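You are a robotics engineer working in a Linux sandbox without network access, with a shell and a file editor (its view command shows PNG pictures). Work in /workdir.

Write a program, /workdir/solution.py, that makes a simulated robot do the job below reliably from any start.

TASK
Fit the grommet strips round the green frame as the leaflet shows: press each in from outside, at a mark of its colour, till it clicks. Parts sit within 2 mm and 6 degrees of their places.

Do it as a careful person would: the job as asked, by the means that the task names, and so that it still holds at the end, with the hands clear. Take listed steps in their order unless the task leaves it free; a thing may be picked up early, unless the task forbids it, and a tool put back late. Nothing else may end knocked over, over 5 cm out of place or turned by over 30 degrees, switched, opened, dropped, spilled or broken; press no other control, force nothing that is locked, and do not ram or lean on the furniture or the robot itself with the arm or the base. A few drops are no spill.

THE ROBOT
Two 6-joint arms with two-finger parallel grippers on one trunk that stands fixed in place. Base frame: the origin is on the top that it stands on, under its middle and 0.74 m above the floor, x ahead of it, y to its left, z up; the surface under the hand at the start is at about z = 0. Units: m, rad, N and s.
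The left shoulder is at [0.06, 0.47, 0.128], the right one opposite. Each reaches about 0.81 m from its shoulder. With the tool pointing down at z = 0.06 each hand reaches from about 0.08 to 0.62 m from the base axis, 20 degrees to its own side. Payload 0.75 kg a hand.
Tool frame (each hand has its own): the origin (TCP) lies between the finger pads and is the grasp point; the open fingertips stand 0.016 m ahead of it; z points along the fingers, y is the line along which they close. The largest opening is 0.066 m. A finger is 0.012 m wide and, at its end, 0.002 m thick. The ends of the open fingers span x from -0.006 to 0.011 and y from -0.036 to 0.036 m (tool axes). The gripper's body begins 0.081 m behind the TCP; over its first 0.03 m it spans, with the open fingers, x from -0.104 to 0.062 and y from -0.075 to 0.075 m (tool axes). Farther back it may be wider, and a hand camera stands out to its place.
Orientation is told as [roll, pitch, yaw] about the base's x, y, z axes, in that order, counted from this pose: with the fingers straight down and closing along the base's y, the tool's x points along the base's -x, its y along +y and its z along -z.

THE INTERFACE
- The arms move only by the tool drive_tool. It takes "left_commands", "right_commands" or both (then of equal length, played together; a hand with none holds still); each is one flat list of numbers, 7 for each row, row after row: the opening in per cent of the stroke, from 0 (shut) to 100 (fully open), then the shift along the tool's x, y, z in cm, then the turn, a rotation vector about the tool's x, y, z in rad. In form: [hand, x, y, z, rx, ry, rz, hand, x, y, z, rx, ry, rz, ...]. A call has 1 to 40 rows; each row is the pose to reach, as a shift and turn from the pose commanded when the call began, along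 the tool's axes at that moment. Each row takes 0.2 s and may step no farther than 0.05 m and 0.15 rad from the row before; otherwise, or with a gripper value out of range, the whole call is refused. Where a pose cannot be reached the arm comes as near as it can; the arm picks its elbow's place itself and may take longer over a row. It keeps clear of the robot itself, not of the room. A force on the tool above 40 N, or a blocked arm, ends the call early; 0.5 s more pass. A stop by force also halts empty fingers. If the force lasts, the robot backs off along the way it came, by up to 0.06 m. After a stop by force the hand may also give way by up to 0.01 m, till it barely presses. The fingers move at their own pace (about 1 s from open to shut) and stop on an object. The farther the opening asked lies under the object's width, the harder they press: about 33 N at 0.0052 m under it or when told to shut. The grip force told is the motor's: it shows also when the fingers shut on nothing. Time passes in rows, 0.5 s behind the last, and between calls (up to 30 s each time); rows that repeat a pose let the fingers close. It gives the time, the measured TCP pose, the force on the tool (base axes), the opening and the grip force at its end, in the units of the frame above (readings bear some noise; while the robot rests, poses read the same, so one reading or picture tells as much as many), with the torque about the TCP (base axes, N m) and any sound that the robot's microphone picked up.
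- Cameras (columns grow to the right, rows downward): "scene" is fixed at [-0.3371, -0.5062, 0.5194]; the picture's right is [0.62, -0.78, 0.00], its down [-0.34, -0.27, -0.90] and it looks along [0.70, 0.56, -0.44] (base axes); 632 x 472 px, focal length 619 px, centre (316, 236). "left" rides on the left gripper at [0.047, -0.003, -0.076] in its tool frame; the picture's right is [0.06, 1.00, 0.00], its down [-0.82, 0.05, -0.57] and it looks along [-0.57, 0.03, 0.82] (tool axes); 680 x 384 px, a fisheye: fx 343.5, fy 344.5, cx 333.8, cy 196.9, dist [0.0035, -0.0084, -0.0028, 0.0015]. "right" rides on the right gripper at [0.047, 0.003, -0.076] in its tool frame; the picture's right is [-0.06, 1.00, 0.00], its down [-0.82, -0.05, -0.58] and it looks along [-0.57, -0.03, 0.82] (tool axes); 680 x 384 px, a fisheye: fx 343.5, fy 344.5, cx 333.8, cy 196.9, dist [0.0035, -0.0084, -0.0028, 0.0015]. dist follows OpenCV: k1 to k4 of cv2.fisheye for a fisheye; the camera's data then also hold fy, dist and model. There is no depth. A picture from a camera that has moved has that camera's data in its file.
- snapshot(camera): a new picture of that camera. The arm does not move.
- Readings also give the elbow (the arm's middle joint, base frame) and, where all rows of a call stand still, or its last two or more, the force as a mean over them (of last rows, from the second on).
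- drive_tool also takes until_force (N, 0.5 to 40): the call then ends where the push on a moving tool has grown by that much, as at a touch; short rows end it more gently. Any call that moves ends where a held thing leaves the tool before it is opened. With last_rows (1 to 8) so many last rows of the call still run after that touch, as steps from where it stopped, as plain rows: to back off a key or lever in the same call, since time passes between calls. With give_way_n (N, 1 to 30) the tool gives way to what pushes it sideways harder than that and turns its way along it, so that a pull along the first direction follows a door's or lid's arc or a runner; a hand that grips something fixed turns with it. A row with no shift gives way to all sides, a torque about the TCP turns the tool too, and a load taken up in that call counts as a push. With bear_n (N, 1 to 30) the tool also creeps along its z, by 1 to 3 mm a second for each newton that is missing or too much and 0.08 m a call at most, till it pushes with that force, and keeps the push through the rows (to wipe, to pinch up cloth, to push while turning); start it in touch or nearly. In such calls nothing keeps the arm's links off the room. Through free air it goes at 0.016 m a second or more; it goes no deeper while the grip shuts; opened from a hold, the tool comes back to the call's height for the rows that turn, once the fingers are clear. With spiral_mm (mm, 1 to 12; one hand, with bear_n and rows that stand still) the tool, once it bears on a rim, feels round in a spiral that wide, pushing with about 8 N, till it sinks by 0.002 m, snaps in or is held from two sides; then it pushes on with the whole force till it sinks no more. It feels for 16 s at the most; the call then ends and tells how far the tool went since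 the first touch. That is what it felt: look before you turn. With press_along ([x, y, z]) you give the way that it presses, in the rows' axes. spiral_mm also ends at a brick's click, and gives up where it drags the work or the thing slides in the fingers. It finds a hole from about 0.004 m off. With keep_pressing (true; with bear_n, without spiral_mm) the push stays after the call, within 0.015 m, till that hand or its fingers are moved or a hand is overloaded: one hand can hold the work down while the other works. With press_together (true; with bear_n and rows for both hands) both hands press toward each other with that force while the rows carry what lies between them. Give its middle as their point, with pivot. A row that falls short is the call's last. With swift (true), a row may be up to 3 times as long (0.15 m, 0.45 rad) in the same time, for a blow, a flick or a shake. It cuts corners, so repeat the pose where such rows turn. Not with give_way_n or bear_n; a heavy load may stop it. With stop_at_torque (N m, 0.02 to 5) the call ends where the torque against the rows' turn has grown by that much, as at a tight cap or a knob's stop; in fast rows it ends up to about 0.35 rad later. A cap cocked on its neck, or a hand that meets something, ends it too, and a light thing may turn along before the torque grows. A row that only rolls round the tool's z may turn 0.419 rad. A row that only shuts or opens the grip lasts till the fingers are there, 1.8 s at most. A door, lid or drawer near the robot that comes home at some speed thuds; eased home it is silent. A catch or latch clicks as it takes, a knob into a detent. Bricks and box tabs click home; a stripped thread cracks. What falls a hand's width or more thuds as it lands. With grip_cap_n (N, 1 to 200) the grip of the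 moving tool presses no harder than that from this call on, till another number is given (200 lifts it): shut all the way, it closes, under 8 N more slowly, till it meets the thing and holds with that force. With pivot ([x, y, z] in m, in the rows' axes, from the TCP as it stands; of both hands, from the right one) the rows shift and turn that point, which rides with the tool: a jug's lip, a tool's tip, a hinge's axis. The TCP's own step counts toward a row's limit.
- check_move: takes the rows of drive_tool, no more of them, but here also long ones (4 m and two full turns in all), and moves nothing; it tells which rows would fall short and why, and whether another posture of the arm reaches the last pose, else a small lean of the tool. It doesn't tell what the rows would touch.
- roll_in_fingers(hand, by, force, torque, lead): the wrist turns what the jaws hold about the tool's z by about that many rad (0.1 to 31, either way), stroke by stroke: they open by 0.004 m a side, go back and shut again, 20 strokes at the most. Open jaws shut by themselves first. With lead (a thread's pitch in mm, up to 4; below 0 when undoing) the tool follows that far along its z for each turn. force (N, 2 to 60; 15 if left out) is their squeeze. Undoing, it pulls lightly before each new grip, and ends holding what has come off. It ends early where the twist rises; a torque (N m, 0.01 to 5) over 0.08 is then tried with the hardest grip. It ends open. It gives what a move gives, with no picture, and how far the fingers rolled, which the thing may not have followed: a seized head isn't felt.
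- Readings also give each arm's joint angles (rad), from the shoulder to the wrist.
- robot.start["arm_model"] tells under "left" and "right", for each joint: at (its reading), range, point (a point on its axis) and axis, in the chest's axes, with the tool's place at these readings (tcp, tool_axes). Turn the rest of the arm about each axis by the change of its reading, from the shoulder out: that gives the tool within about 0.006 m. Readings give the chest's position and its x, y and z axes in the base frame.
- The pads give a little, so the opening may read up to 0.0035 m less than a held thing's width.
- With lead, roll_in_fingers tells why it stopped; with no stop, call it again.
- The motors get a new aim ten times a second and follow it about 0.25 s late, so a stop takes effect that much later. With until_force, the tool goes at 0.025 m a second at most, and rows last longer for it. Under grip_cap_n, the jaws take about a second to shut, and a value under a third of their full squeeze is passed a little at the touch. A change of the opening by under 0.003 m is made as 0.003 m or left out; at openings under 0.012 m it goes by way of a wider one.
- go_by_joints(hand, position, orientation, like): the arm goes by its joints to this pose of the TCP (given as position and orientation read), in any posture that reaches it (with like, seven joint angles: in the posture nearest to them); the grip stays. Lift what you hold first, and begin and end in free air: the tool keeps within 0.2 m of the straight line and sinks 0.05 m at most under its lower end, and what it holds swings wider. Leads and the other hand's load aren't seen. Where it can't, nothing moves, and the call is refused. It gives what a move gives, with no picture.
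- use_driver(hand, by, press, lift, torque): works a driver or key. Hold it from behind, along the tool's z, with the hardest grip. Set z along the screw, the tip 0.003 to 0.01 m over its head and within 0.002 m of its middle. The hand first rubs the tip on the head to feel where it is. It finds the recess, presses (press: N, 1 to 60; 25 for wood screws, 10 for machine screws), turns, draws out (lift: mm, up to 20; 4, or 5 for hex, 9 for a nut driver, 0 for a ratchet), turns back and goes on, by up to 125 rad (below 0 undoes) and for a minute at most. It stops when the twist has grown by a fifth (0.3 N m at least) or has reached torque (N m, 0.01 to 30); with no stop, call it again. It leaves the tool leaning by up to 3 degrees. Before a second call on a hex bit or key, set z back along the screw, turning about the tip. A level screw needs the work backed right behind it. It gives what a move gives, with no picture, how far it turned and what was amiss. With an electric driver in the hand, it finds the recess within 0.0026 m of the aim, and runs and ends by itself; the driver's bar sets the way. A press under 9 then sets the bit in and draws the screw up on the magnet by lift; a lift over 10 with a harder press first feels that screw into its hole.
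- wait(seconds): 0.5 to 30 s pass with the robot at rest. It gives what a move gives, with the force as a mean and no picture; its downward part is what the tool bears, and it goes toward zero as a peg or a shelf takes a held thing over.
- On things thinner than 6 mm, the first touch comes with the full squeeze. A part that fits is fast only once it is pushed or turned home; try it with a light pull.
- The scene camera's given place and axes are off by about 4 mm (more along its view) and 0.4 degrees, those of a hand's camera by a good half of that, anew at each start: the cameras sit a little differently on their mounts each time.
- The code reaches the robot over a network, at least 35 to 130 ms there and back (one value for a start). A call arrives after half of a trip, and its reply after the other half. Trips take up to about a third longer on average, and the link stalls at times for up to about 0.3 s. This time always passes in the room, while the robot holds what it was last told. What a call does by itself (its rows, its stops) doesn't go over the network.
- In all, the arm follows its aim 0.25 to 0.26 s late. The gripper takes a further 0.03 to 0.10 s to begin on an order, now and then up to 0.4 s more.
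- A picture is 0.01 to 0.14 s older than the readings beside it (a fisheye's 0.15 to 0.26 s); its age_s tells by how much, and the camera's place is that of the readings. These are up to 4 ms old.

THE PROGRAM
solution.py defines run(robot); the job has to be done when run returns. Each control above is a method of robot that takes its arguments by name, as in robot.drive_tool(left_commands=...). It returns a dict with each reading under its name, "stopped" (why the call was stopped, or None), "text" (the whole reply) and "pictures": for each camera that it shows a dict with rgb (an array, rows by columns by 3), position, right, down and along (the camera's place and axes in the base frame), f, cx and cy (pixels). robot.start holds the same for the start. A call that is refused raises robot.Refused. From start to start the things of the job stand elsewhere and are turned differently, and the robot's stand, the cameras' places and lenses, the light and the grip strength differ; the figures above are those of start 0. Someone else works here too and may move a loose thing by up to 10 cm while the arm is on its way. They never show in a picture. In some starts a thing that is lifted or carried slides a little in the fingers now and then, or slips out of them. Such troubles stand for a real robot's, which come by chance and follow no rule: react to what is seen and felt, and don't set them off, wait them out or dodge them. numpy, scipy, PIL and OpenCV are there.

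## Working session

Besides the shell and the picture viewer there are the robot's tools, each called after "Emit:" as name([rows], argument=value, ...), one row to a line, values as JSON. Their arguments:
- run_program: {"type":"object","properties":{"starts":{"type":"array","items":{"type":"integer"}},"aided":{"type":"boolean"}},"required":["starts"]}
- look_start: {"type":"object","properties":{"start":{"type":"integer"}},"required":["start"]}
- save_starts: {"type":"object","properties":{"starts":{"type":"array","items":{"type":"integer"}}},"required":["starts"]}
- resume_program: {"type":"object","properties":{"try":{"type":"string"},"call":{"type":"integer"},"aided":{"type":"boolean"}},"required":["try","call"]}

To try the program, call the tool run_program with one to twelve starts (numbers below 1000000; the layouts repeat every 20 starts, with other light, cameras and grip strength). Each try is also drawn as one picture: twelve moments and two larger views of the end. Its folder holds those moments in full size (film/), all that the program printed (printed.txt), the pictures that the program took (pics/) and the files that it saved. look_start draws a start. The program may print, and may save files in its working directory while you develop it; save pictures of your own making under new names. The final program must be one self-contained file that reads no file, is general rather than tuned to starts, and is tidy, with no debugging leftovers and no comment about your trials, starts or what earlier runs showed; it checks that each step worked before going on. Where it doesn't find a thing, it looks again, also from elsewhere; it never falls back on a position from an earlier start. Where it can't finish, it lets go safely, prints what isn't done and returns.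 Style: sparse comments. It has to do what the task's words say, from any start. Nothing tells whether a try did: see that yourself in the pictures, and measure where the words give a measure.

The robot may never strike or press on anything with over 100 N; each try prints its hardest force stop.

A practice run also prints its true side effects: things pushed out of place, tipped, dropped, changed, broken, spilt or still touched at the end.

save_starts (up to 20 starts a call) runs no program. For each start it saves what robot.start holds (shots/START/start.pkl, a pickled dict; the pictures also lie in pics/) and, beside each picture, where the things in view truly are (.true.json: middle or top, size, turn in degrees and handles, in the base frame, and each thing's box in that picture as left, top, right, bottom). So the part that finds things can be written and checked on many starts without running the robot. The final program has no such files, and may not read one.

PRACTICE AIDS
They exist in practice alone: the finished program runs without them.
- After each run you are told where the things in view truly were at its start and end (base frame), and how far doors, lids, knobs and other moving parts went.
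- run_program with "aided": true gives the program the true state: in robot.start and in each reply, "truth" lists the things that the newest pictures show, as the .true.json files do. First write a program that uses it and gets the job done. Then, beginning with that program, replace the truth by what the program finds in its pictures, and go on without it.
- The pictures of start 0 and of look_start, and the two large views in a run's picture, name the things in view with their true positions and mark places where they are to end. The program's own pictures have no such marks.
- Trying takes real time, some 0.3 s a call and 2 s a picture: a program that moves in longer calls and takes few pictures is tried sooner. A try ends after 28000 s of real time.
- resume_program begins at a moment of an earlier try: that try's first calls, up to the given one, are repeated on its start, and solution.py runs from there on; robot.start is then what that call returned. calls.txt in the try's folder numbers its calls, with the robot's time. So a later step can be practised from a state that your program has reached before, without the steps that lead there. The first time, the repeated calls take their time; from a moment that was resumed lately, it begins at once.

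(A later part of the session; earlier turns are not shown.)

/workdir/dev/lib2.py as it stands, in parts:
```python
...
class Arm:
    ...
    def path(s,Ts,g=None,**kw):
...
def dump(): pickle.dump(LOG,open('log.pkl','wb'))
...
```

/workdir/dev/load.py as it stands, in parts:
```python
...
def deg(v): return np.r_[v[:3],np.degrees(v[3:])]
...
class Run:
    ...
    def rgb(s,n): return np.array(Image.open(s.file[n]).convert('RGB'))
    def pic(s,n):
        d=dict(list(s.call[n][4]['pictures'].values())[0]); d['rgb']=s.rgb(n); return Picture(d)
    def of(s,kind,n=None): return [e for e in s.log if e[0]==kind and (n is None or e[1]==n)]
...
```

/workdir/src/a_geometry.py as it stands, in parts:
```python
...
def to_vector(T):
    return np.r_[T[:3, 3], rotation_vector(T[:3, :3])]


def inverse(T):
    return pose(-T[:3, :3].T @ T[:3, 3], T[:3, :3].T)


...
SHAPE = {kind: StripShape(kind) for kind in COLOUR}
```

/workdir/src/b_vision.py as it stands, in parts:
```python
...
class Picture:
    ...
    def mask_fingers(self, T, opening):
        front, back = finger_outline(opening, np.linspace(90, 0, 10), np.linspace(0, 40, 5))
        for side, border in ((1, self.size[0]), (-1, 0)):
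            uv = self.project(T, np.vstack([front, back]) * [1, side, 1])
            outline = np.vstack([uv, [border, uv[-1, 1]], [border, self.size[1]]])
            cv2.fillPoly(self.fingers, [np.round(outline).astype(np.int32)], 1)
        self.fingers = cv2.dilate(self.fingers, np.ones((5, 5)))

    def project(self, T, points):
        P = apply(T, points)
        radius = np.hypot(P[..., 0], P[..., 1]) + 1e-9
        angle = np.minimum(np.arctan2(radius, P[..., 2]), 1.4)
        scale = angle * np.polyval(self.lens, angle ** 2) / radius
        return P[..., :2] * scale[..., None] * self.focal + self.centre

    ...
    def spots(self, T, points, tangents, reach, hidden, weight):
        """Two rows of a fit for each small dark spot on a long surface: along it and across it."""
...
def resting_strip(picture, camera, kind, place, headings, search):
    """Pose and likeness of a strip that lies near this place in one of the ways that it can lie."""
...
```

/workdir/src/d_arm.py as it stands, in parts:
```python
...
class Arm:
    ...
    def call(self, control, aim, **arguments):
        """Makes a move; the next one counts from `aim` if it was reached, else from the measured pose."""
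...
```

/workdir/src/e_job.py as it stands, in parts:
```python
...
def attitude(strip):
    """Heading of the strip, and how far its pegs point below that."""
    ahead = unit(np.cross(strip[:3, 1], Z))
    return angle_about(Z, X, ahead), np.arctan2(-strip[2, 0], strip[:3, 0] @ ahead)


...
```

```bash
cd /workdir; sed -n '1,/^class StripView/p' src/b_vision.py; cat dev/load.py
```

```text
# ---------------------------------------------------------------- pictures

def greenness(rgb):
    return (rgb[..., 1] - np.maximum(rgb[..., 0], rgb[..., 2])) / (rgb.mean(-1) + 20)


def redness(rgb):
    return (rgb[..., 0] - 1.25 * rgb[..., 1]) / (rgb.mean(-1) + 15)


def yellowness(rgb):
    return 1.6 * (0.62 * np.minimum(rgb[..., 0], rgb[..., 1]) - rgb[..., 2]) / (rgb.mean(-1) + 15)


def darkness(rgb):
    return -0.8 * np.log(np.maximum(rgb[..., :2].max(-1), 0) + 15)


def blackness(rgb):
    return darkness(rgb) - 0.8 * np.ptp(rgb, axis=-1) / (np.maximum(rgb.mean(-1), 0) + 15)


TINT = {RED: redness, YELLOW: yellowness, BLACK: blackness}
SURE, DOUBTFUL = 0.6, 0.42  # likenesses of a strip


class Picture:
    def __init__(self, data):
        self.rgb = np.asarray(data["rgb"], np.float32)
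        self.size = np.array(self.rgb.shape[1::-1])
        self.focal = np.array([data["f"], data["fy"]])
        self.centre = np.array([data["cx"], data["cy"]])
        self.lens = np.r_[np.asarray(data["dist"])[::-1], 1.0]
        self.read_pose = pose(np.asarray(data["position"]) * 1000,
                              orthonormal([data["right"], data["down"], data["along"]]))
        self.fingers = np.zeros(self.rgb.shape[:2], np.uint8)

    def mask_fingers(self, T, opening):
        front, back = finger_outline(opening, np.linspace(90, 0, 10), np.linspace(0, 40, 5))
        for side, border in ((1, self.size[0]), (-1, 0)):
            uv = self.project(T, np.vstack([front, back]) * [1, side, 1])
            outline = np.vstack([uv, [border, uv[-1, 1]], [border, self.size[1]]])
            cv2.fillPoly(self.fingers, [np.round(outline).astype(np.int32)], 1)
        self.fingers = cv2.dilate(self.fingers, np.ones((5, 5)))

    def project(self, T, points):
        P = apply(T, points)
        radius = np.hypot(P[..., 0], P[..., 1]) + 1e-9
        angle = np.minimum(np.arctan2(radius, P[..., 2]), 1.4)
        scale = angle * np.polyval(self.lens, angle ** 2) / radius
        return P[..., :2] * scale[..., None] * self.focal + self.centre

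    def ray(self, uv):
        flat = (uv - self.centre) / self.focal
        angle = seen = np.linalg.norm(flat, axis=-1, keepdims=True) + 1e-9
        for _ in range(5):
            angle = seen / np.polyval(self.lens, angle ** 2)
        return np.concatenate([flat * np.sin(angle) / seen, np.cos(angle)], -1)

    def shows(self, uv, margin=6):
        return ((uv > margin) & (uv < self.size - 1 - margin)).all(-1)

    def lookup(self, image, uv):
        u, v = np.moveaxis(np.clip(np.round(uv), 0, self.size - 1).astype(int), -1, 0)
        return image[v, u]

    def normals(self, T, points, tangents):
        uv = self.project(T, points)
        along = unit(self.project(T, points + 0.1 * tangents) - uv)
        return uv, np.c_[-along[:, 1], along[:, 0]]

    def edges(self, uv, normal, reach, tint, step):
        """Where the tint falls off along each normal, to a fraction of a pixel (nan: nowhere)."""
        if not len(uv):
            return np.zeros(0)
        offsets = np.arange(-reach - 3, reach + 3.01, 0.5)
        line = uv[:, None] + offsets[:, None] * normal[:, None]
        aside = 0.6 * normal[:, None, ::-1] * [-1, 1]
        profile = sum(cv2.remap(self.rgb, (line + k * aside).astype(np.float32), None, cv2.INTER_CUBIC,
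                                borderMode=cv2.BORDER_REPLICATE) for k in (-1, 0, 1)) / 3
        level = tint(profile)
        fall = (level[:, :-6] - level[:, 6:])[:, 3:-3]
        at = fall.argmax(1) + 6
        window = profile[np.arange(len(uv))[:, None], at[:, None] + np.arange(-5, 6)]
        inner, outer = window[:, :2].mean(1), window[:, -2:].mean(1)
        # Only the part of the change that shading cannot make counts, unless one side is black.
        axis = outer - inner * ((outer * inner).sum(1) / ((inner ** 2).sum(1) + 1))[:, None]
        black = (outer.max(1) < 0.45 * inner.max(1)) | (tint in (darkness, blackness))
        axis[black] = (outer - inner)[black]
        mix = ((window - inner[:, None]) * axis[:, None]).sum(-1)
        mix = np.clip(mix / (((outer - inner) * axis).sum(1)[:, None] + 1e-6), -0.2, 1.2)
        found = offsets[at] + 2 - (mix[:, 1:-2] + mix[:, 2:-1]).sum(1) / 4
        return np.where((fall.max(1) > step) & (np.linalg.norm(axis, axis=1) > 10), found, np.nan)

    def spots(self, T, points, tangents, reach, hidden, weight):
        """Two rows of a fit for each small dark spot on a long surface: along it and across it."""
        uv, across = self.normals(T, points, tangents)
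        along = across[:, ::-1] * [1, -1]
        found = np.full((len(uv), 2), np.nan)
        for i, point in enumerate(points):
            size = 2.6 * self.focal[0] / np.linalg.norm(apply(T, point))
            b, a = np.meshgrid(*(np.arange(-int(2 * r), int(2 * r) + 1) / 2
                                 for r in (reach + 4, reach + 2.5 * size)), indexing="ij")
            pixels = (uv[i] + a[..., None] * along[i] + b[..., None] * across[i]).astype(np.float32)
            patch = cv2.remap(self.rgb, pixels, None, cv2.INTER_CUBIC, borderMode=cv2.BORDER_REPLICATE)
            patch = cv2.GaussianBlur(patch.max(-1), (0, 0), 1.2) + 10
            depth = 1 - patch / cv2.morphologyEx(patch, cv2.MORPH_CLOSE, np.ones((1, int(4 * size) | 1)))
            depth *= self.lookup(hidden, pixels) == 0
            peak = np.argmax(depth * (np.maximum(np.abs(a), np.abs(b)) <= reach))
            labels = ndimage.label(depth > 0.5 * depth.flat[peak])[0]
            mass = (depth - 0.5 * depth.flat[peak]) * (labels == labels.flat[peak])
            if depth.flat[peak] > 0.25 and np.ptp(b[mass > 0]) < 1.3 * size:
                found[i] = np.array([(mass * a).sum(), (mass * b).sum()]) / mass.sum()
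        return (np.tile(points, (2, 1)), np.tile(uv, (2, 1)), np.vstack([along, across]),
                found.T.ravel(), np.repeat([2 * weight, weight], len(uv)))

    def draw_strip(self, canvas, T, kind, corner=0, zoom=1, plate=1):
        plates, pegs = SHAPE[kind].pieces(inverse(T)[:3, 3])
        for group, value in ((plates, plate), (pegs, 1)):
            for piece in (self.project(T, group) - corner + 0.5) * zoom - 0.5:
                cv2.fillConvexPoly(canvas, cv2.convexHull((piece * 16).astype(np.int32)), value, 8, 4)
        return canvas


class Fit:
    """A model's pose in a picture, drawn to the edges found and held by a prior covariance.

    `measure(T, reach)` gives model points, their pixels, normals, edge offsets and weights.
    """

    def __init__(self, picture, guess, prior, measure, reaches, start=np.zeros(6)):
        self.change, stiffness = start.copy(), np.linalg.inv(prior)
        for reach in reaches:
            points, uv, normal, offset, weight = measure(guess @ from_vector(self.change), reach)
            expected, seen = weight.sum(), np.isfinite(offset)
            points, normal, weight = points[seen], normal[seen], weight[seen]
            target = (uv[seen] * normal).sum(1) + offset[seen]

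            def miss(change):
                return (picture.project(guess @ from_vector(change), points) * normal).sum(1) - target

            error = miss(self.change)
            slope = np.array([(miss(self.change + d) - error) / d.sum()
                              for d in np.diag([0.02] * 3 + [2e-4] * 3)]).T
            step = np.zeros(6)
            for scale in np.geomspace(reach, reach / 5, 8):
                trust = weight / (1 + ((error + slope @ step) / scale) ** 2)
                self.information = slope.T @ (slope * trust[:, None])
                step = -np.linalg.solve(self.information + stiffness,
                                        slope.T @ (trust * error) + stiffness @ self.change)
            self.change = self.change + step
        self.pose = guess @ from_vector(self.change)
        self.support = weight[np.abs(error + slope @ step) < 0.9].sum()
        self.share = self.support / max(expected, 1)
        self.surprise = self.change @ stiffness @ self.change


def spread(*sigmas):
    return np.diag(np.square(sigmas))


def finger_outline(opening, front, back):
    """Points at these heights on a finger's two edges, about the point midway between the fingertips."""
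    return (np.c_[-TIP_HALF_WIDTH - np.tan(FRONT_SLOPE) * front, opening / 2 + 0.1 * front, -front],
            np.c_[TIP_HALF_WIDTH + 0.21 * back, opening / 2 + 2 + 0.4 * back, -back])


def finger_edges(picture, T, reach):
    height = np.linspace(2, 22, 12)
    end = np.outer(np.linspace(-3.6, 3.6, 8), X) + Y * STROKE / 2
    points = np.vstack([end, *finger_outline(STROKE, height, height)])
    tangents = np.repeat([[-1, 0, 0], [-np.tan(FRONT_SLOPE), 0.1, -1], [-0.21, -0.4, 1]], [8, 12, 12], 0)
    points, tangents = np.vstack([points, points * [1, -1, 1]]), np.vstack([tangents, tangents * [-1, 1, -1]])
    uv, normal = picture.normals(T, points, tangents)
    return points, uv, normal, picture.edges(uv, normal, reach, darkness, 0.35), np.full(len(uv), 2.0)


# ---------------------------------------------------------------- seeing the frame

def search_frame(picture, camera):
    """The frame's rough pose from its outline in a view from above, or None."""
    cell = 3.0
    grid = np.mgrid[-40:720:cell, -420:620:cell].transpose(1, 2, 0)
    uv = picture.project(inverse(camera), np.dstack([grid, np.full(grid.shape[:2], FRAME_HEIGHT)]))
    green = (picture.lookup(greenness(picture.rgb), uv) > 0.11) & picture.shows(uv, 1)
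    green = green.astype(np.float32)
    line = np.vstack([RING.line[::10], np.outer(np.arange(122, 210, 3.0), Y)])
    best = (0.0, None)
    for yaw in np.arange(-np.pi, np.pi, 0.087):
        template = np.zeros((151, 151), np.float32)
        template[tuple(np.round((line @ turned(yaw).T)[:, :2] / cell + 75).astype(int).T)] = 1
        template = cv2.GaussianBlur(template, (0, 0), 1.8) - cv2.GaussianBlur(template, (0, 0), 6)
        _, score, _, (j, i) = cv2.minMaxLoc(cv2.filter2D(green, -1, template, borderType=cv2.BORDER_CONSTANT))
        best = max(best, (score, pose([*grid[i, j], FRAME_HEIGHT], turned(yaw))), key=lambda b: b[0])
    return best[1] if best[0] > 25 else None


def pull_to_green(picture, guess, prior):
    """A change of the frame's pose that lays its centre line on the green pixels."""
    green = ndimage.binary_closing(greenness(picture.rgb) > 0.11, iterations=2)
    gap = ndimage.distance_transform_edt(~green) - ndimage.distance_transform_edt(green)
    gap = cv2.GaussianBlur(gap.astype(np.float32), (0, 0), 1.5)
    line = np.vstack([RING.line[::8], np.outer(np.arange(130, 195, 3.0), Y)])
    change, stiffness = np.zeros(6), np.linalg.inv(prior)
    for scale in np.geomspace(20, 2, 18):
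        T = guess @ from_vector(change)
        uv = picture.project(T, line)
        points = line[picture.shows(uv) & (picture.lookup(picture.fingers, uv) == 0)]
        depth = 2.5 * picture.focal[0] / np.linalg.norm(apply(T, points), axis=1)

        def miss(x):
            u, v = picture.project(guess @ from_vector(x), points).T
            return np.maximum(ndimage.map_coordinates(gap, [v, u], order=1, mode="nearest") + depth, 0)

        error = miss(change)
        slope = np.array([(miss(change + d) - miss(change - d)) / (2 * d.sum())
                          for d in np.diag([0.2] * 3 + [0.002] * 3)]).T
        trust = 0.1 / (1 + (error / scale) ** 2)
        change = change - np.linalg.solve(slope.T @ (slope * trust[:, None]) + stiffness,
                                          slope.T @ (trust * error) + stiffness @ change)
    return change


def frame_edges(picture, hidden, T, reach):
    """The head's outline, the ends of its marks and the eyelets under the marks."""
    eye = inverse(T)[:3, 3]
    arc = np.arange(-RING.half_round + 1, RING.half_round, 1.0)
    close = np.linalg.norm(RING.at(arc)[0] - eye, axis=1) < 150
    arc = arc[(np.abs(arc) > 14) & (close | (np.arange(len(arc)) % 2 == 0))]
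    centre, tangent, out = RING.at(arc)
    marked = (np.abs(arc[:, None] - RING.mark_arcs) < RING.mark_halves + 2).any(1)
    holed = np.abs(np.abs(arc) % PITCH - PITCH / 2) < 3
    distance = np.linalg.norm(centre - eye, axis=1)
    gap = 2.5 + 1.3 * picture.focal[0] / distance
    found = []
    for side in (1, -1):
        points = RING.outline(arc, side, eye)
        uv, normal = picture.normals(T, points, tangent)

        def beyond(others):
            return ((uv - picture.project(T, others)) * normal).sum(1)

        normal *= np.sign(beyond(centre))[:, None]
        usable = ~(marked & (beyond(centre + Z * RING.mark_height) < gap + 0.5))
        usable &= ~(holed & (np.minimum(beyond(centre + 4 * out), beyond(centre - 5 * out)) < gap))
        # A wall that is seen at a grazing angle mirrors the table.
        grazing = np.abs(side * (unit(eye - centre) * out).sum(1) - 0.19) < 0.17
        usable &= (picture.lookup(hidden, uv + 2 * normal) == 0) & ~(grazing & (distance < 150))
        found.append((points, uv, normal, usable, reach, 1.0))
    for end, across in itertools.product((1, -1), (0.0, 0.8)):
        centre, tangent, out = RING.at(RING.mark_arcs + end * RING.mark_halves)
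        points = centre + Z * RING.mark_height + across * out
        uv = picture.project(T, points)
        normal = unit(picture.project(T, points - end * 0.3 * tangent) - uv)
        view = unit(eye - points)
        usable = (view[:, 2] > 0.45) & (np.linalg.norm(points - eye, axis=1) < 260)
        found.append((points, uv, normal, usable, 2 * reach, 3.0))
    parts = []
    for points, uv, normal, usable, span, weight in found:
        usable &= picture.shows(uv) & (picture.lookup(hidden, uv) == 0)
        points, uv, normal = points[usable], uv[usable], normal[usable]
        offset = picture.edges(uv, normal, span, greenness, 0.07)
        parts.append((points, uv, normal, offset, np.full(len(uv), weight)))
    centre, tangent, out = RING.at(RING.eyelet_arcs)
    points = centre + RING.eyelet_depth * out
    uv = picture.project(T, points)
    usable = ((np.linalg.norm(points - eye, axis=1) < 165) & ((unit(eye - points) * out).sum(1) > 0.25)
              & picture.shows(uv, 20) & (picture.lookup(cv2.dilate(hidden, np.ones((9, 9))), uv) == 0))
    parts.append(picture.spots(T, points[usable], tangent[usable], 2 * reach, hidden, 3.0))
    return [np.concatenate(column) for column in zip(*parts)]


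def frame_fit(picture, hidden, guess, prior, thorough):
    """The frame's pose in the picture, or None; if thorough, it is also sought a little aside."""
    def fit(start, reaches=(5, 3, 2)):
        return Fit(picture, guess, prior, lambda T, reach: frame_edges(picture, hidden, T, reach), reaches, start)

    def merit(fit):
        return fit.support * fit.share ** 2 * (fit.surprise < 40)

    best = fit(np.zeros(6))
    if best.share < 0.85 and np.trace(prior[:3, :3]) > 9:
        best = max(best, fit(pull_to_green(picture, guess, prior), (7, 5, 3, 2, 2)), key=merit)
    if best.share < 0.85 and thorough:
        starts = [np.r_[x, y, 0, 0, 0, 0] for x, y in itertools.product((-6, -3, 0, 3, 6), repeat=2)]
        best = max([best] + [fit(start, (5, 3, 2, 2)) for start in starts], key=merit)
    sound = best.share > min(0.7, 0.5 + best.surprise / 30) and best.support > 9 and best.surprise < 40
    return best if sound else None


# ---------------------------------------------------------------- seeing strips

class StripView:
import sys,glob,pickle,json,time
sys.path.insert(0,'/workdir/dev')
for f in sorted(glob.glob('/workdir/src/[a-y]_*.py')): exec(compile(open(f).read(),f,'exec'))
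from view import montage,plot
np.set_printoptions(precision=2,suppress=True,linewidth=200)
def deg(v): return np.r_[v[:3],np.degrees(v[3:])]
def start(s): return pickle.load(open(f'/workdir/shots/{s}/start.pkl','rb'))
def toolpose(r,side): 
    a=r[side+'_orientation']; return pose(np.array(r[side+'_position'])*1000,downward(a[2],a[1],a[0]))
def dots(pic,T,meas,z=2,box=None,gam=1):
    pts,uv,n,o,w=meas; im=cv2.resize((255*(pic.rgb/255)**gam).astype(np.uint8),None,fx=z,fy=z,interpolation=cv2.INTER_CUBIC)
    P=lambda u:tuple(((u+.5)*z*16-8).astype(int))
    for a,b,c in zip(uv,n,o):
        if np.isfinite(c): cv2.circle(im,P(a+b*c),14,(0,0,255),-1,cv2.LINE_AA,4)
        cv2.circle(im,P(a),12,(255,0,255) if not abs(c)<.9 else (0,255,255),-1,cv2.LINE_AA,4)
    return im if box is None else im[box[1]*z:box[3]*z,box[0]*z:box[2]*z]
from PIL import Image
class Run:
    def __init__(s,name):
        s.dir=glob.glob(f'/workdir/runs/{name}*')[0]; s.start,s.log=pickle.load(open(s.dir+'/log.pkl','rb'))
        s.files=[f for f in sorted(glob.glob(s.dir+'/pics/*.png'),key=lambda f:int(f.split('/')[-1].split('_')[0])) if not f.split('/')[-1].startswith('000_')]
        s.snaps=[e for e in s.log if e[0]=='call' and e[2]=='snapshot']; s.file={e[1]:f for e,f in zip(s.snaps,s.files)}; s.call={e[1]:e for e in s.log if e[0]=='call'}
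    def rgb(s,n): return np.array(Image.open(s.file[n]).convert('RGB'))
    def pic(s,n):
        d=dict(list(s.call[n][4]['pictures'].values())[0]); d['rgb']=s.rgb(n); return Picture(d)
    def of(s,kind,n=None): return [e for e in s.log if e[0]==kind and (n is None or e[1]==n)]
def aims(r,side):
    """commanded and measured joints after each drive call"""
    ch=Chain(r.start,side); aim=toolpose(r.start,side); out={}
    for n,e in sorted(r.call.items()):
        if e[2]=='drive_tool' and side+'_commands' in e[3]:
            row=np.array(e[3][side+'_commands'][-7:]); aim=aim@from_vector(np.r_[row[1:4]*10,row[4:]])
            if e[4]['stopped']: aim=toolpose(e[4],side)
            out[n]=(ch.inverse(aim),ch.inverse(toolpose(e[4],side)),np.array(e[4][side+'_force']))
    return ch,out
```

```bash
cd /workdir/dev; cat > t91.py <<'E'
from load import *
r=Run(sys.argv[1]); ims=[]
for n in map(int,sys.argv[2:]):
    e=r.of('spot',n)[0]; pic=r.pic(n); cam=e[6]; uv=pic.project(inverse(cam),e[4][:3,3])
    im=cv2.resize(pic.rgb.astype(np.uint8),None,fx=2,fy=2,interpolation=cv2.INTER_CUBIC)
    if e[5] is not None:
        for p in pic.project(inverse(cam)@e[5],SHAPE[e[3]].corners): cv2.circle(im,tuple((p*2).astype(int)),1,(255,0,255),-1)
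    ims.append(cv2.getRectSubPix(im,(440,300),tuple(map(float,uv*2))))
while len(ims)%3: ims.append(ims[0]*0)
Image.fromarray(np.vstack([np.hstack(ims[i:i+3]) for i in range(0,len(ims),3)])).save('/workdir/tmp/m.png')
E
python3 t91.py 049_start184 44 47 97 102 106 109 112 115 118
```

```text
(no output)
```

View /workdir/tmp/m.png

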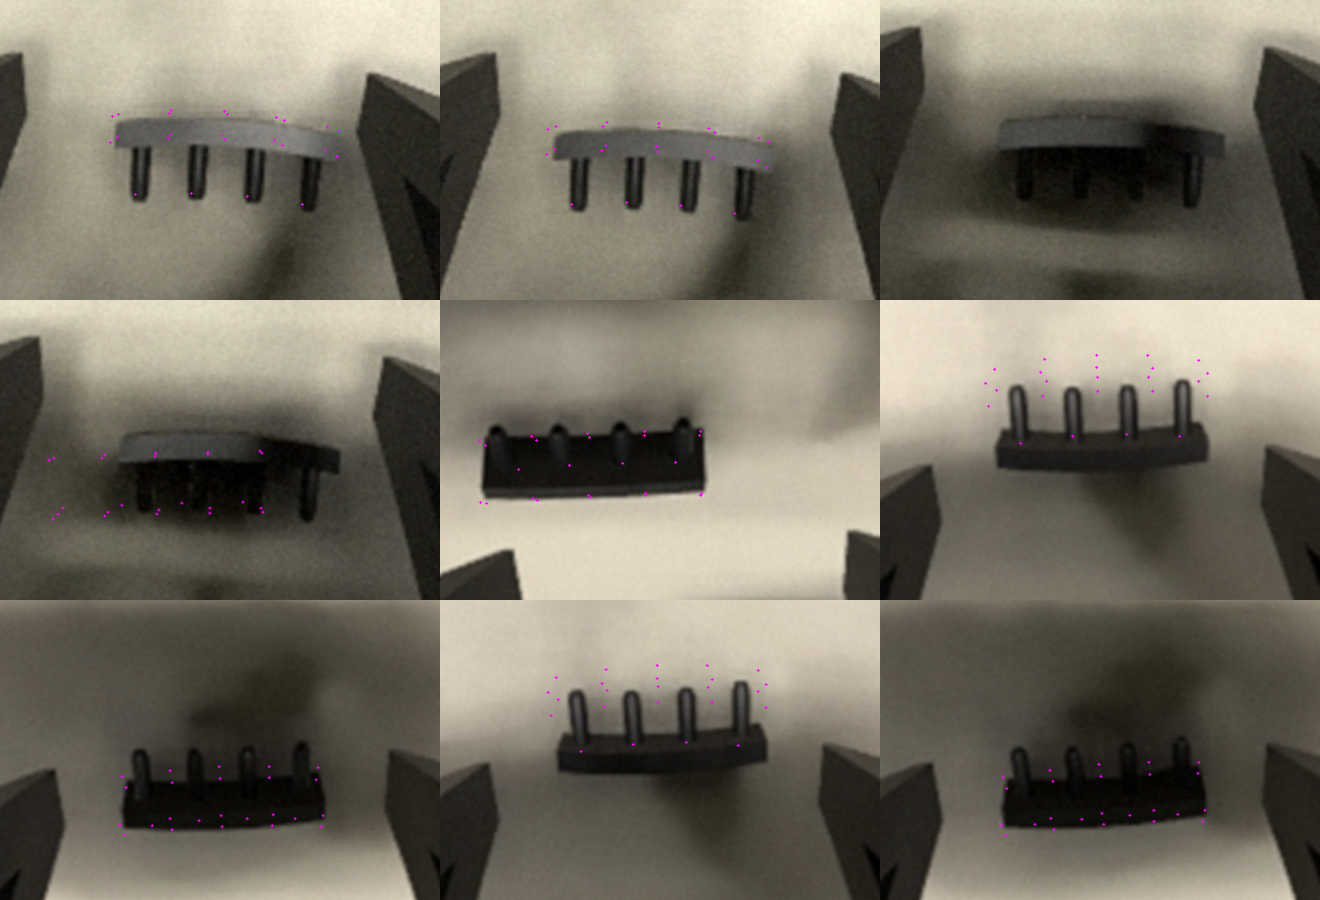

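```bash
cd /workdir/dev; nproc; cat > t92.py <<'E'
import os; os.environ['OMP_NUM_THREADS']=os.environ['OPENBLAS_NUM_THREADS']='1'
from load import *
cv2.setNumThreads(1)
from multiprocessing import Pool
def one(d):
    r=Run(d); out=[]
    for e in r.of('spot')[:70]:
        n,side,kind,exp,res,cam,tic=e[1:]
        pic=r.pic(n); w=[c for m,c in r.call.items() if m<n and side+'_gripper_width' in c[4]][-1][4][side+'_gripper_width']*1000
        pic.mask_fingers(tic,w); t=time.process_time()
        a=resting_strip(pic,cam,kind,exp[:3,3],attitude(exp)[0]+np.array([-.15,0,.15]),42); t1=time.process_time()
        b=resting_strip(pic,cam,kind,exp[:3,3],attitude(exp)[0]+np.arange(24)*np.pi/12,42)
        out.append((d,n,side,kind,exp,a,b,t1-t,time.process_time()-t1))
    return out
if __name__=='__main__':
    ds=[os.path.basename(d) for r in sys.argv[1:] for d in sorted(glob.glob('/workdir/runs/%s_*'%r))]
    with Pool(os.cpu_count()) as p: R=sum(p.map(one,ds,1),[])
    pickle.dump(R,open('/workdir/tmp/spots.pkl','wb')); print(len(R),np.mean([r[7] for r in R]),np.mean([r[8] for r in R]))
E
sed -i "s#glob.glob(f'/workdir/runs/{name}\*')\[0\]#sorted(glob.glob(f'/workdir/runs/{name}*'))[0]#" load.py; time python3 t92.py 044 048 049
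```

```text
2
813 0.10925531522386216 0.23022872800000008
real	2m28.327s
user	4m46.654s
sys	0m0.794s
```

```bash
cd /workdir/dev; cat > t93.py <<'E'
from load import *
R=pickle.load(open('/workdir/tmp/spots.pkl','rb'))
def far(a,b,s=14): return np.linalg.norm(to_vector(inverse(a)@b)/[s,s,s,.25,.25,.25])
def d(a,b): return np.round(deg(to_vector(inverse(a)@b))).astype(int)
for kind in (2,3,4):
    ok=[r for r in R if r[3]==kind and far(r[4],r[5][0])<1 and r[5][1]>.47]
    print(kind,len(ok),np.percentile([r[5][1] for r in ok],[0,1,5,25,50]).round(2))
for r in R:
    if far(r[4],r[5][0])>1 or r[5][1]<.6 or far(r[5][0],r[6][0],5)>1:
        if r[0]=='049_start184' and r[1]>135: continue
        print(r[0][:3],r[0][9:],r[1],r[2][0],r[3],'near %.2f'%r[5][1],d(r[4],r[5][0]),'all %.2f'%r[6][1],d(r[4],r[6][0]) if far(r[5][0],r[6][0],5)>1 else 'same')
E
python3 t93.py | cut -c1-150
```

```text
2 238 [0.82 0.87 0.9  0.92 0.93]
3 232 [0.51 0.7  0.76 0.85 0.9 ]
4 260 [0.48 0.54 0.61 0.71 0.76]
044 143 42 l 4 near 0.59 [-1  0  2  0  0  0] all 0.59 same
044 143 282 l 3 near 0.25 [ 8  2  6  2 23 -8] all 0.25 [  8  -1   6   6  23 -30]
044 145 454 l 2 near 0.20 [-4  4 -2  0 23  0] all 0.25 [ 12 -10   9   0   0 165]
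044 146 73 l 4 near 0.43 [-1  1  3  0  0  0] all 0.43 same
044 146 78 l 4 near 0.45 [2 1 1 0 0 0] all 0.45 same
044 146 83 l 4 near 0.49 [2 2 1 0 0 0] all 0.49 same
044 150 94 r 4 near 0.46 [-14   7  -1   0   0  10] all 0.45 same
044 151 74 r 4 near 0.32 [ 3  2 -2  0 -1 11] all 0.37 [  -2    8   -1   36    1 -176]
048 126 40 l 4 near 0.25 [12  0  1  2 23 -8] all 0.25 [-11 -11   0 -21  16 103]
048 144 60 l 4 near 0.57 [-1  1  1  0  0  0] all 0.57 same
048 166 27 r 4 near 0.45 [ 0 12  2  1  0 11] all 0.45 same
048 24 64 l 4 near 0.55 [-3  1  1  0  0  0] all 0.55 same
048 46 27 r 4 near 0.52 [-19   4   1   1   0   8] all 0.42 [  -6    5    2    0    1 -178]
048 86 27 r 4 near 0.55 [1 1 4 0 0 0] all 0.55 same
049 163 41 l 4 near 0.54 [-2  0  3  0  0  0] all 0.54 same
049 163 137 r 4 near 0.83 [ -3   1   2   1 -23   0] all 0.83 same
049 165 229 r 3 near 0.29 [ 1  2  1 -2 23  8] all 0.36 [   3    3   -3 -108  -33 -108]
049 167 177 r 4 near 0.48 [1 0 1 0 0 0] all 0.48 same
049 169 42 l 4 near 0.23 [-1 -1  0  0  0 -9] all 0.28 [ 12  14   4 -12  21  60]
049 171 25 r 4 near 0.39 [-7 10  2  0  0 12] all 0.40 same
049 172 41 l 4 near 0.58 [2 0 2 0 0 0] all 0.58 same
049 172 331 r 3 near 0.40 [ 0  3  1 -3 23 15] all 0.42 same
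049 177 82 r 4 near 0.57 [ 2 -1  3  0  0  0] all 0.58 same
049 177 190 r 4 near 0.54 [1 0 4 1 0 0] all 0.54 same
049 184 97 l 4 near 0.36 [1 1 0 0 0 9] all 0.39 [ 5 -1  3  0 24  2]
049 184 102 l 4 near 0.52 [  7 -10   2   2 -90   1] all 0.52 same
049 184 106 r 4 near 0.75 [ -2 -11  -7  -2 113  -5] all 0.88 [ -3 -11  -6 125   5 124]
049 184 109 r 4 near 0.59 [-10   1  -5   0 -23  -1] all 0.85 [ -2   0  -1 -36   1 175]
049 184 112 r 4 near 0.58 [11  0  0  0 24  0] all 0.87 [ 10   0  -1  -1   0 180]
049 184 115 r 4 near 0.51 [ -9   0  -5   0 -24   0] all 0.82 [ -1   0  -1 -38   0 176]
049 184 118 r 4 near 0.61 [11  0  0  0 24  2] all 0.87 [   9    0    0    1    0 -179]
049 184 121 r 4 near 0.54 [-10   0  -5   0 -24   0] all 0.84 [ -2   0  -1 -38   0 175]
049 184 124 r 4 near 0.59 [11  0  0  0 25  0] all 0.85 [  9   0   0  -1   0 179]
049 184 127 r 4 near 0.56 [ -9   0  -5   0 -25  -1] all 0.85 [ -2   0  -1 -39   0 175]
049 184 131 r 4 near 0.56 [11  0 -1  0 25  0] all 0.88 [ 10   0  -1  -1   0 179]
049 184 134 r 4 near 0.57 [-11   0  -5  -1 -25   2] all 0.83 [  -2    0    0   39    0 -175]
049 186 107 r 4 near 0.53 [  5   2 -10  -1  24   4] all 0.53 same
049 186 110 r 4 near 0.51 [-11  12   5   0 -24   2] all 0.51 same
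049 186 113 r 4 near 0.59 [0 8 4 0 1 1] all 0.59 same
049 186 437 r 3 near 0.51 [ 0 11  3  0  0  1] all 0.51 same
```

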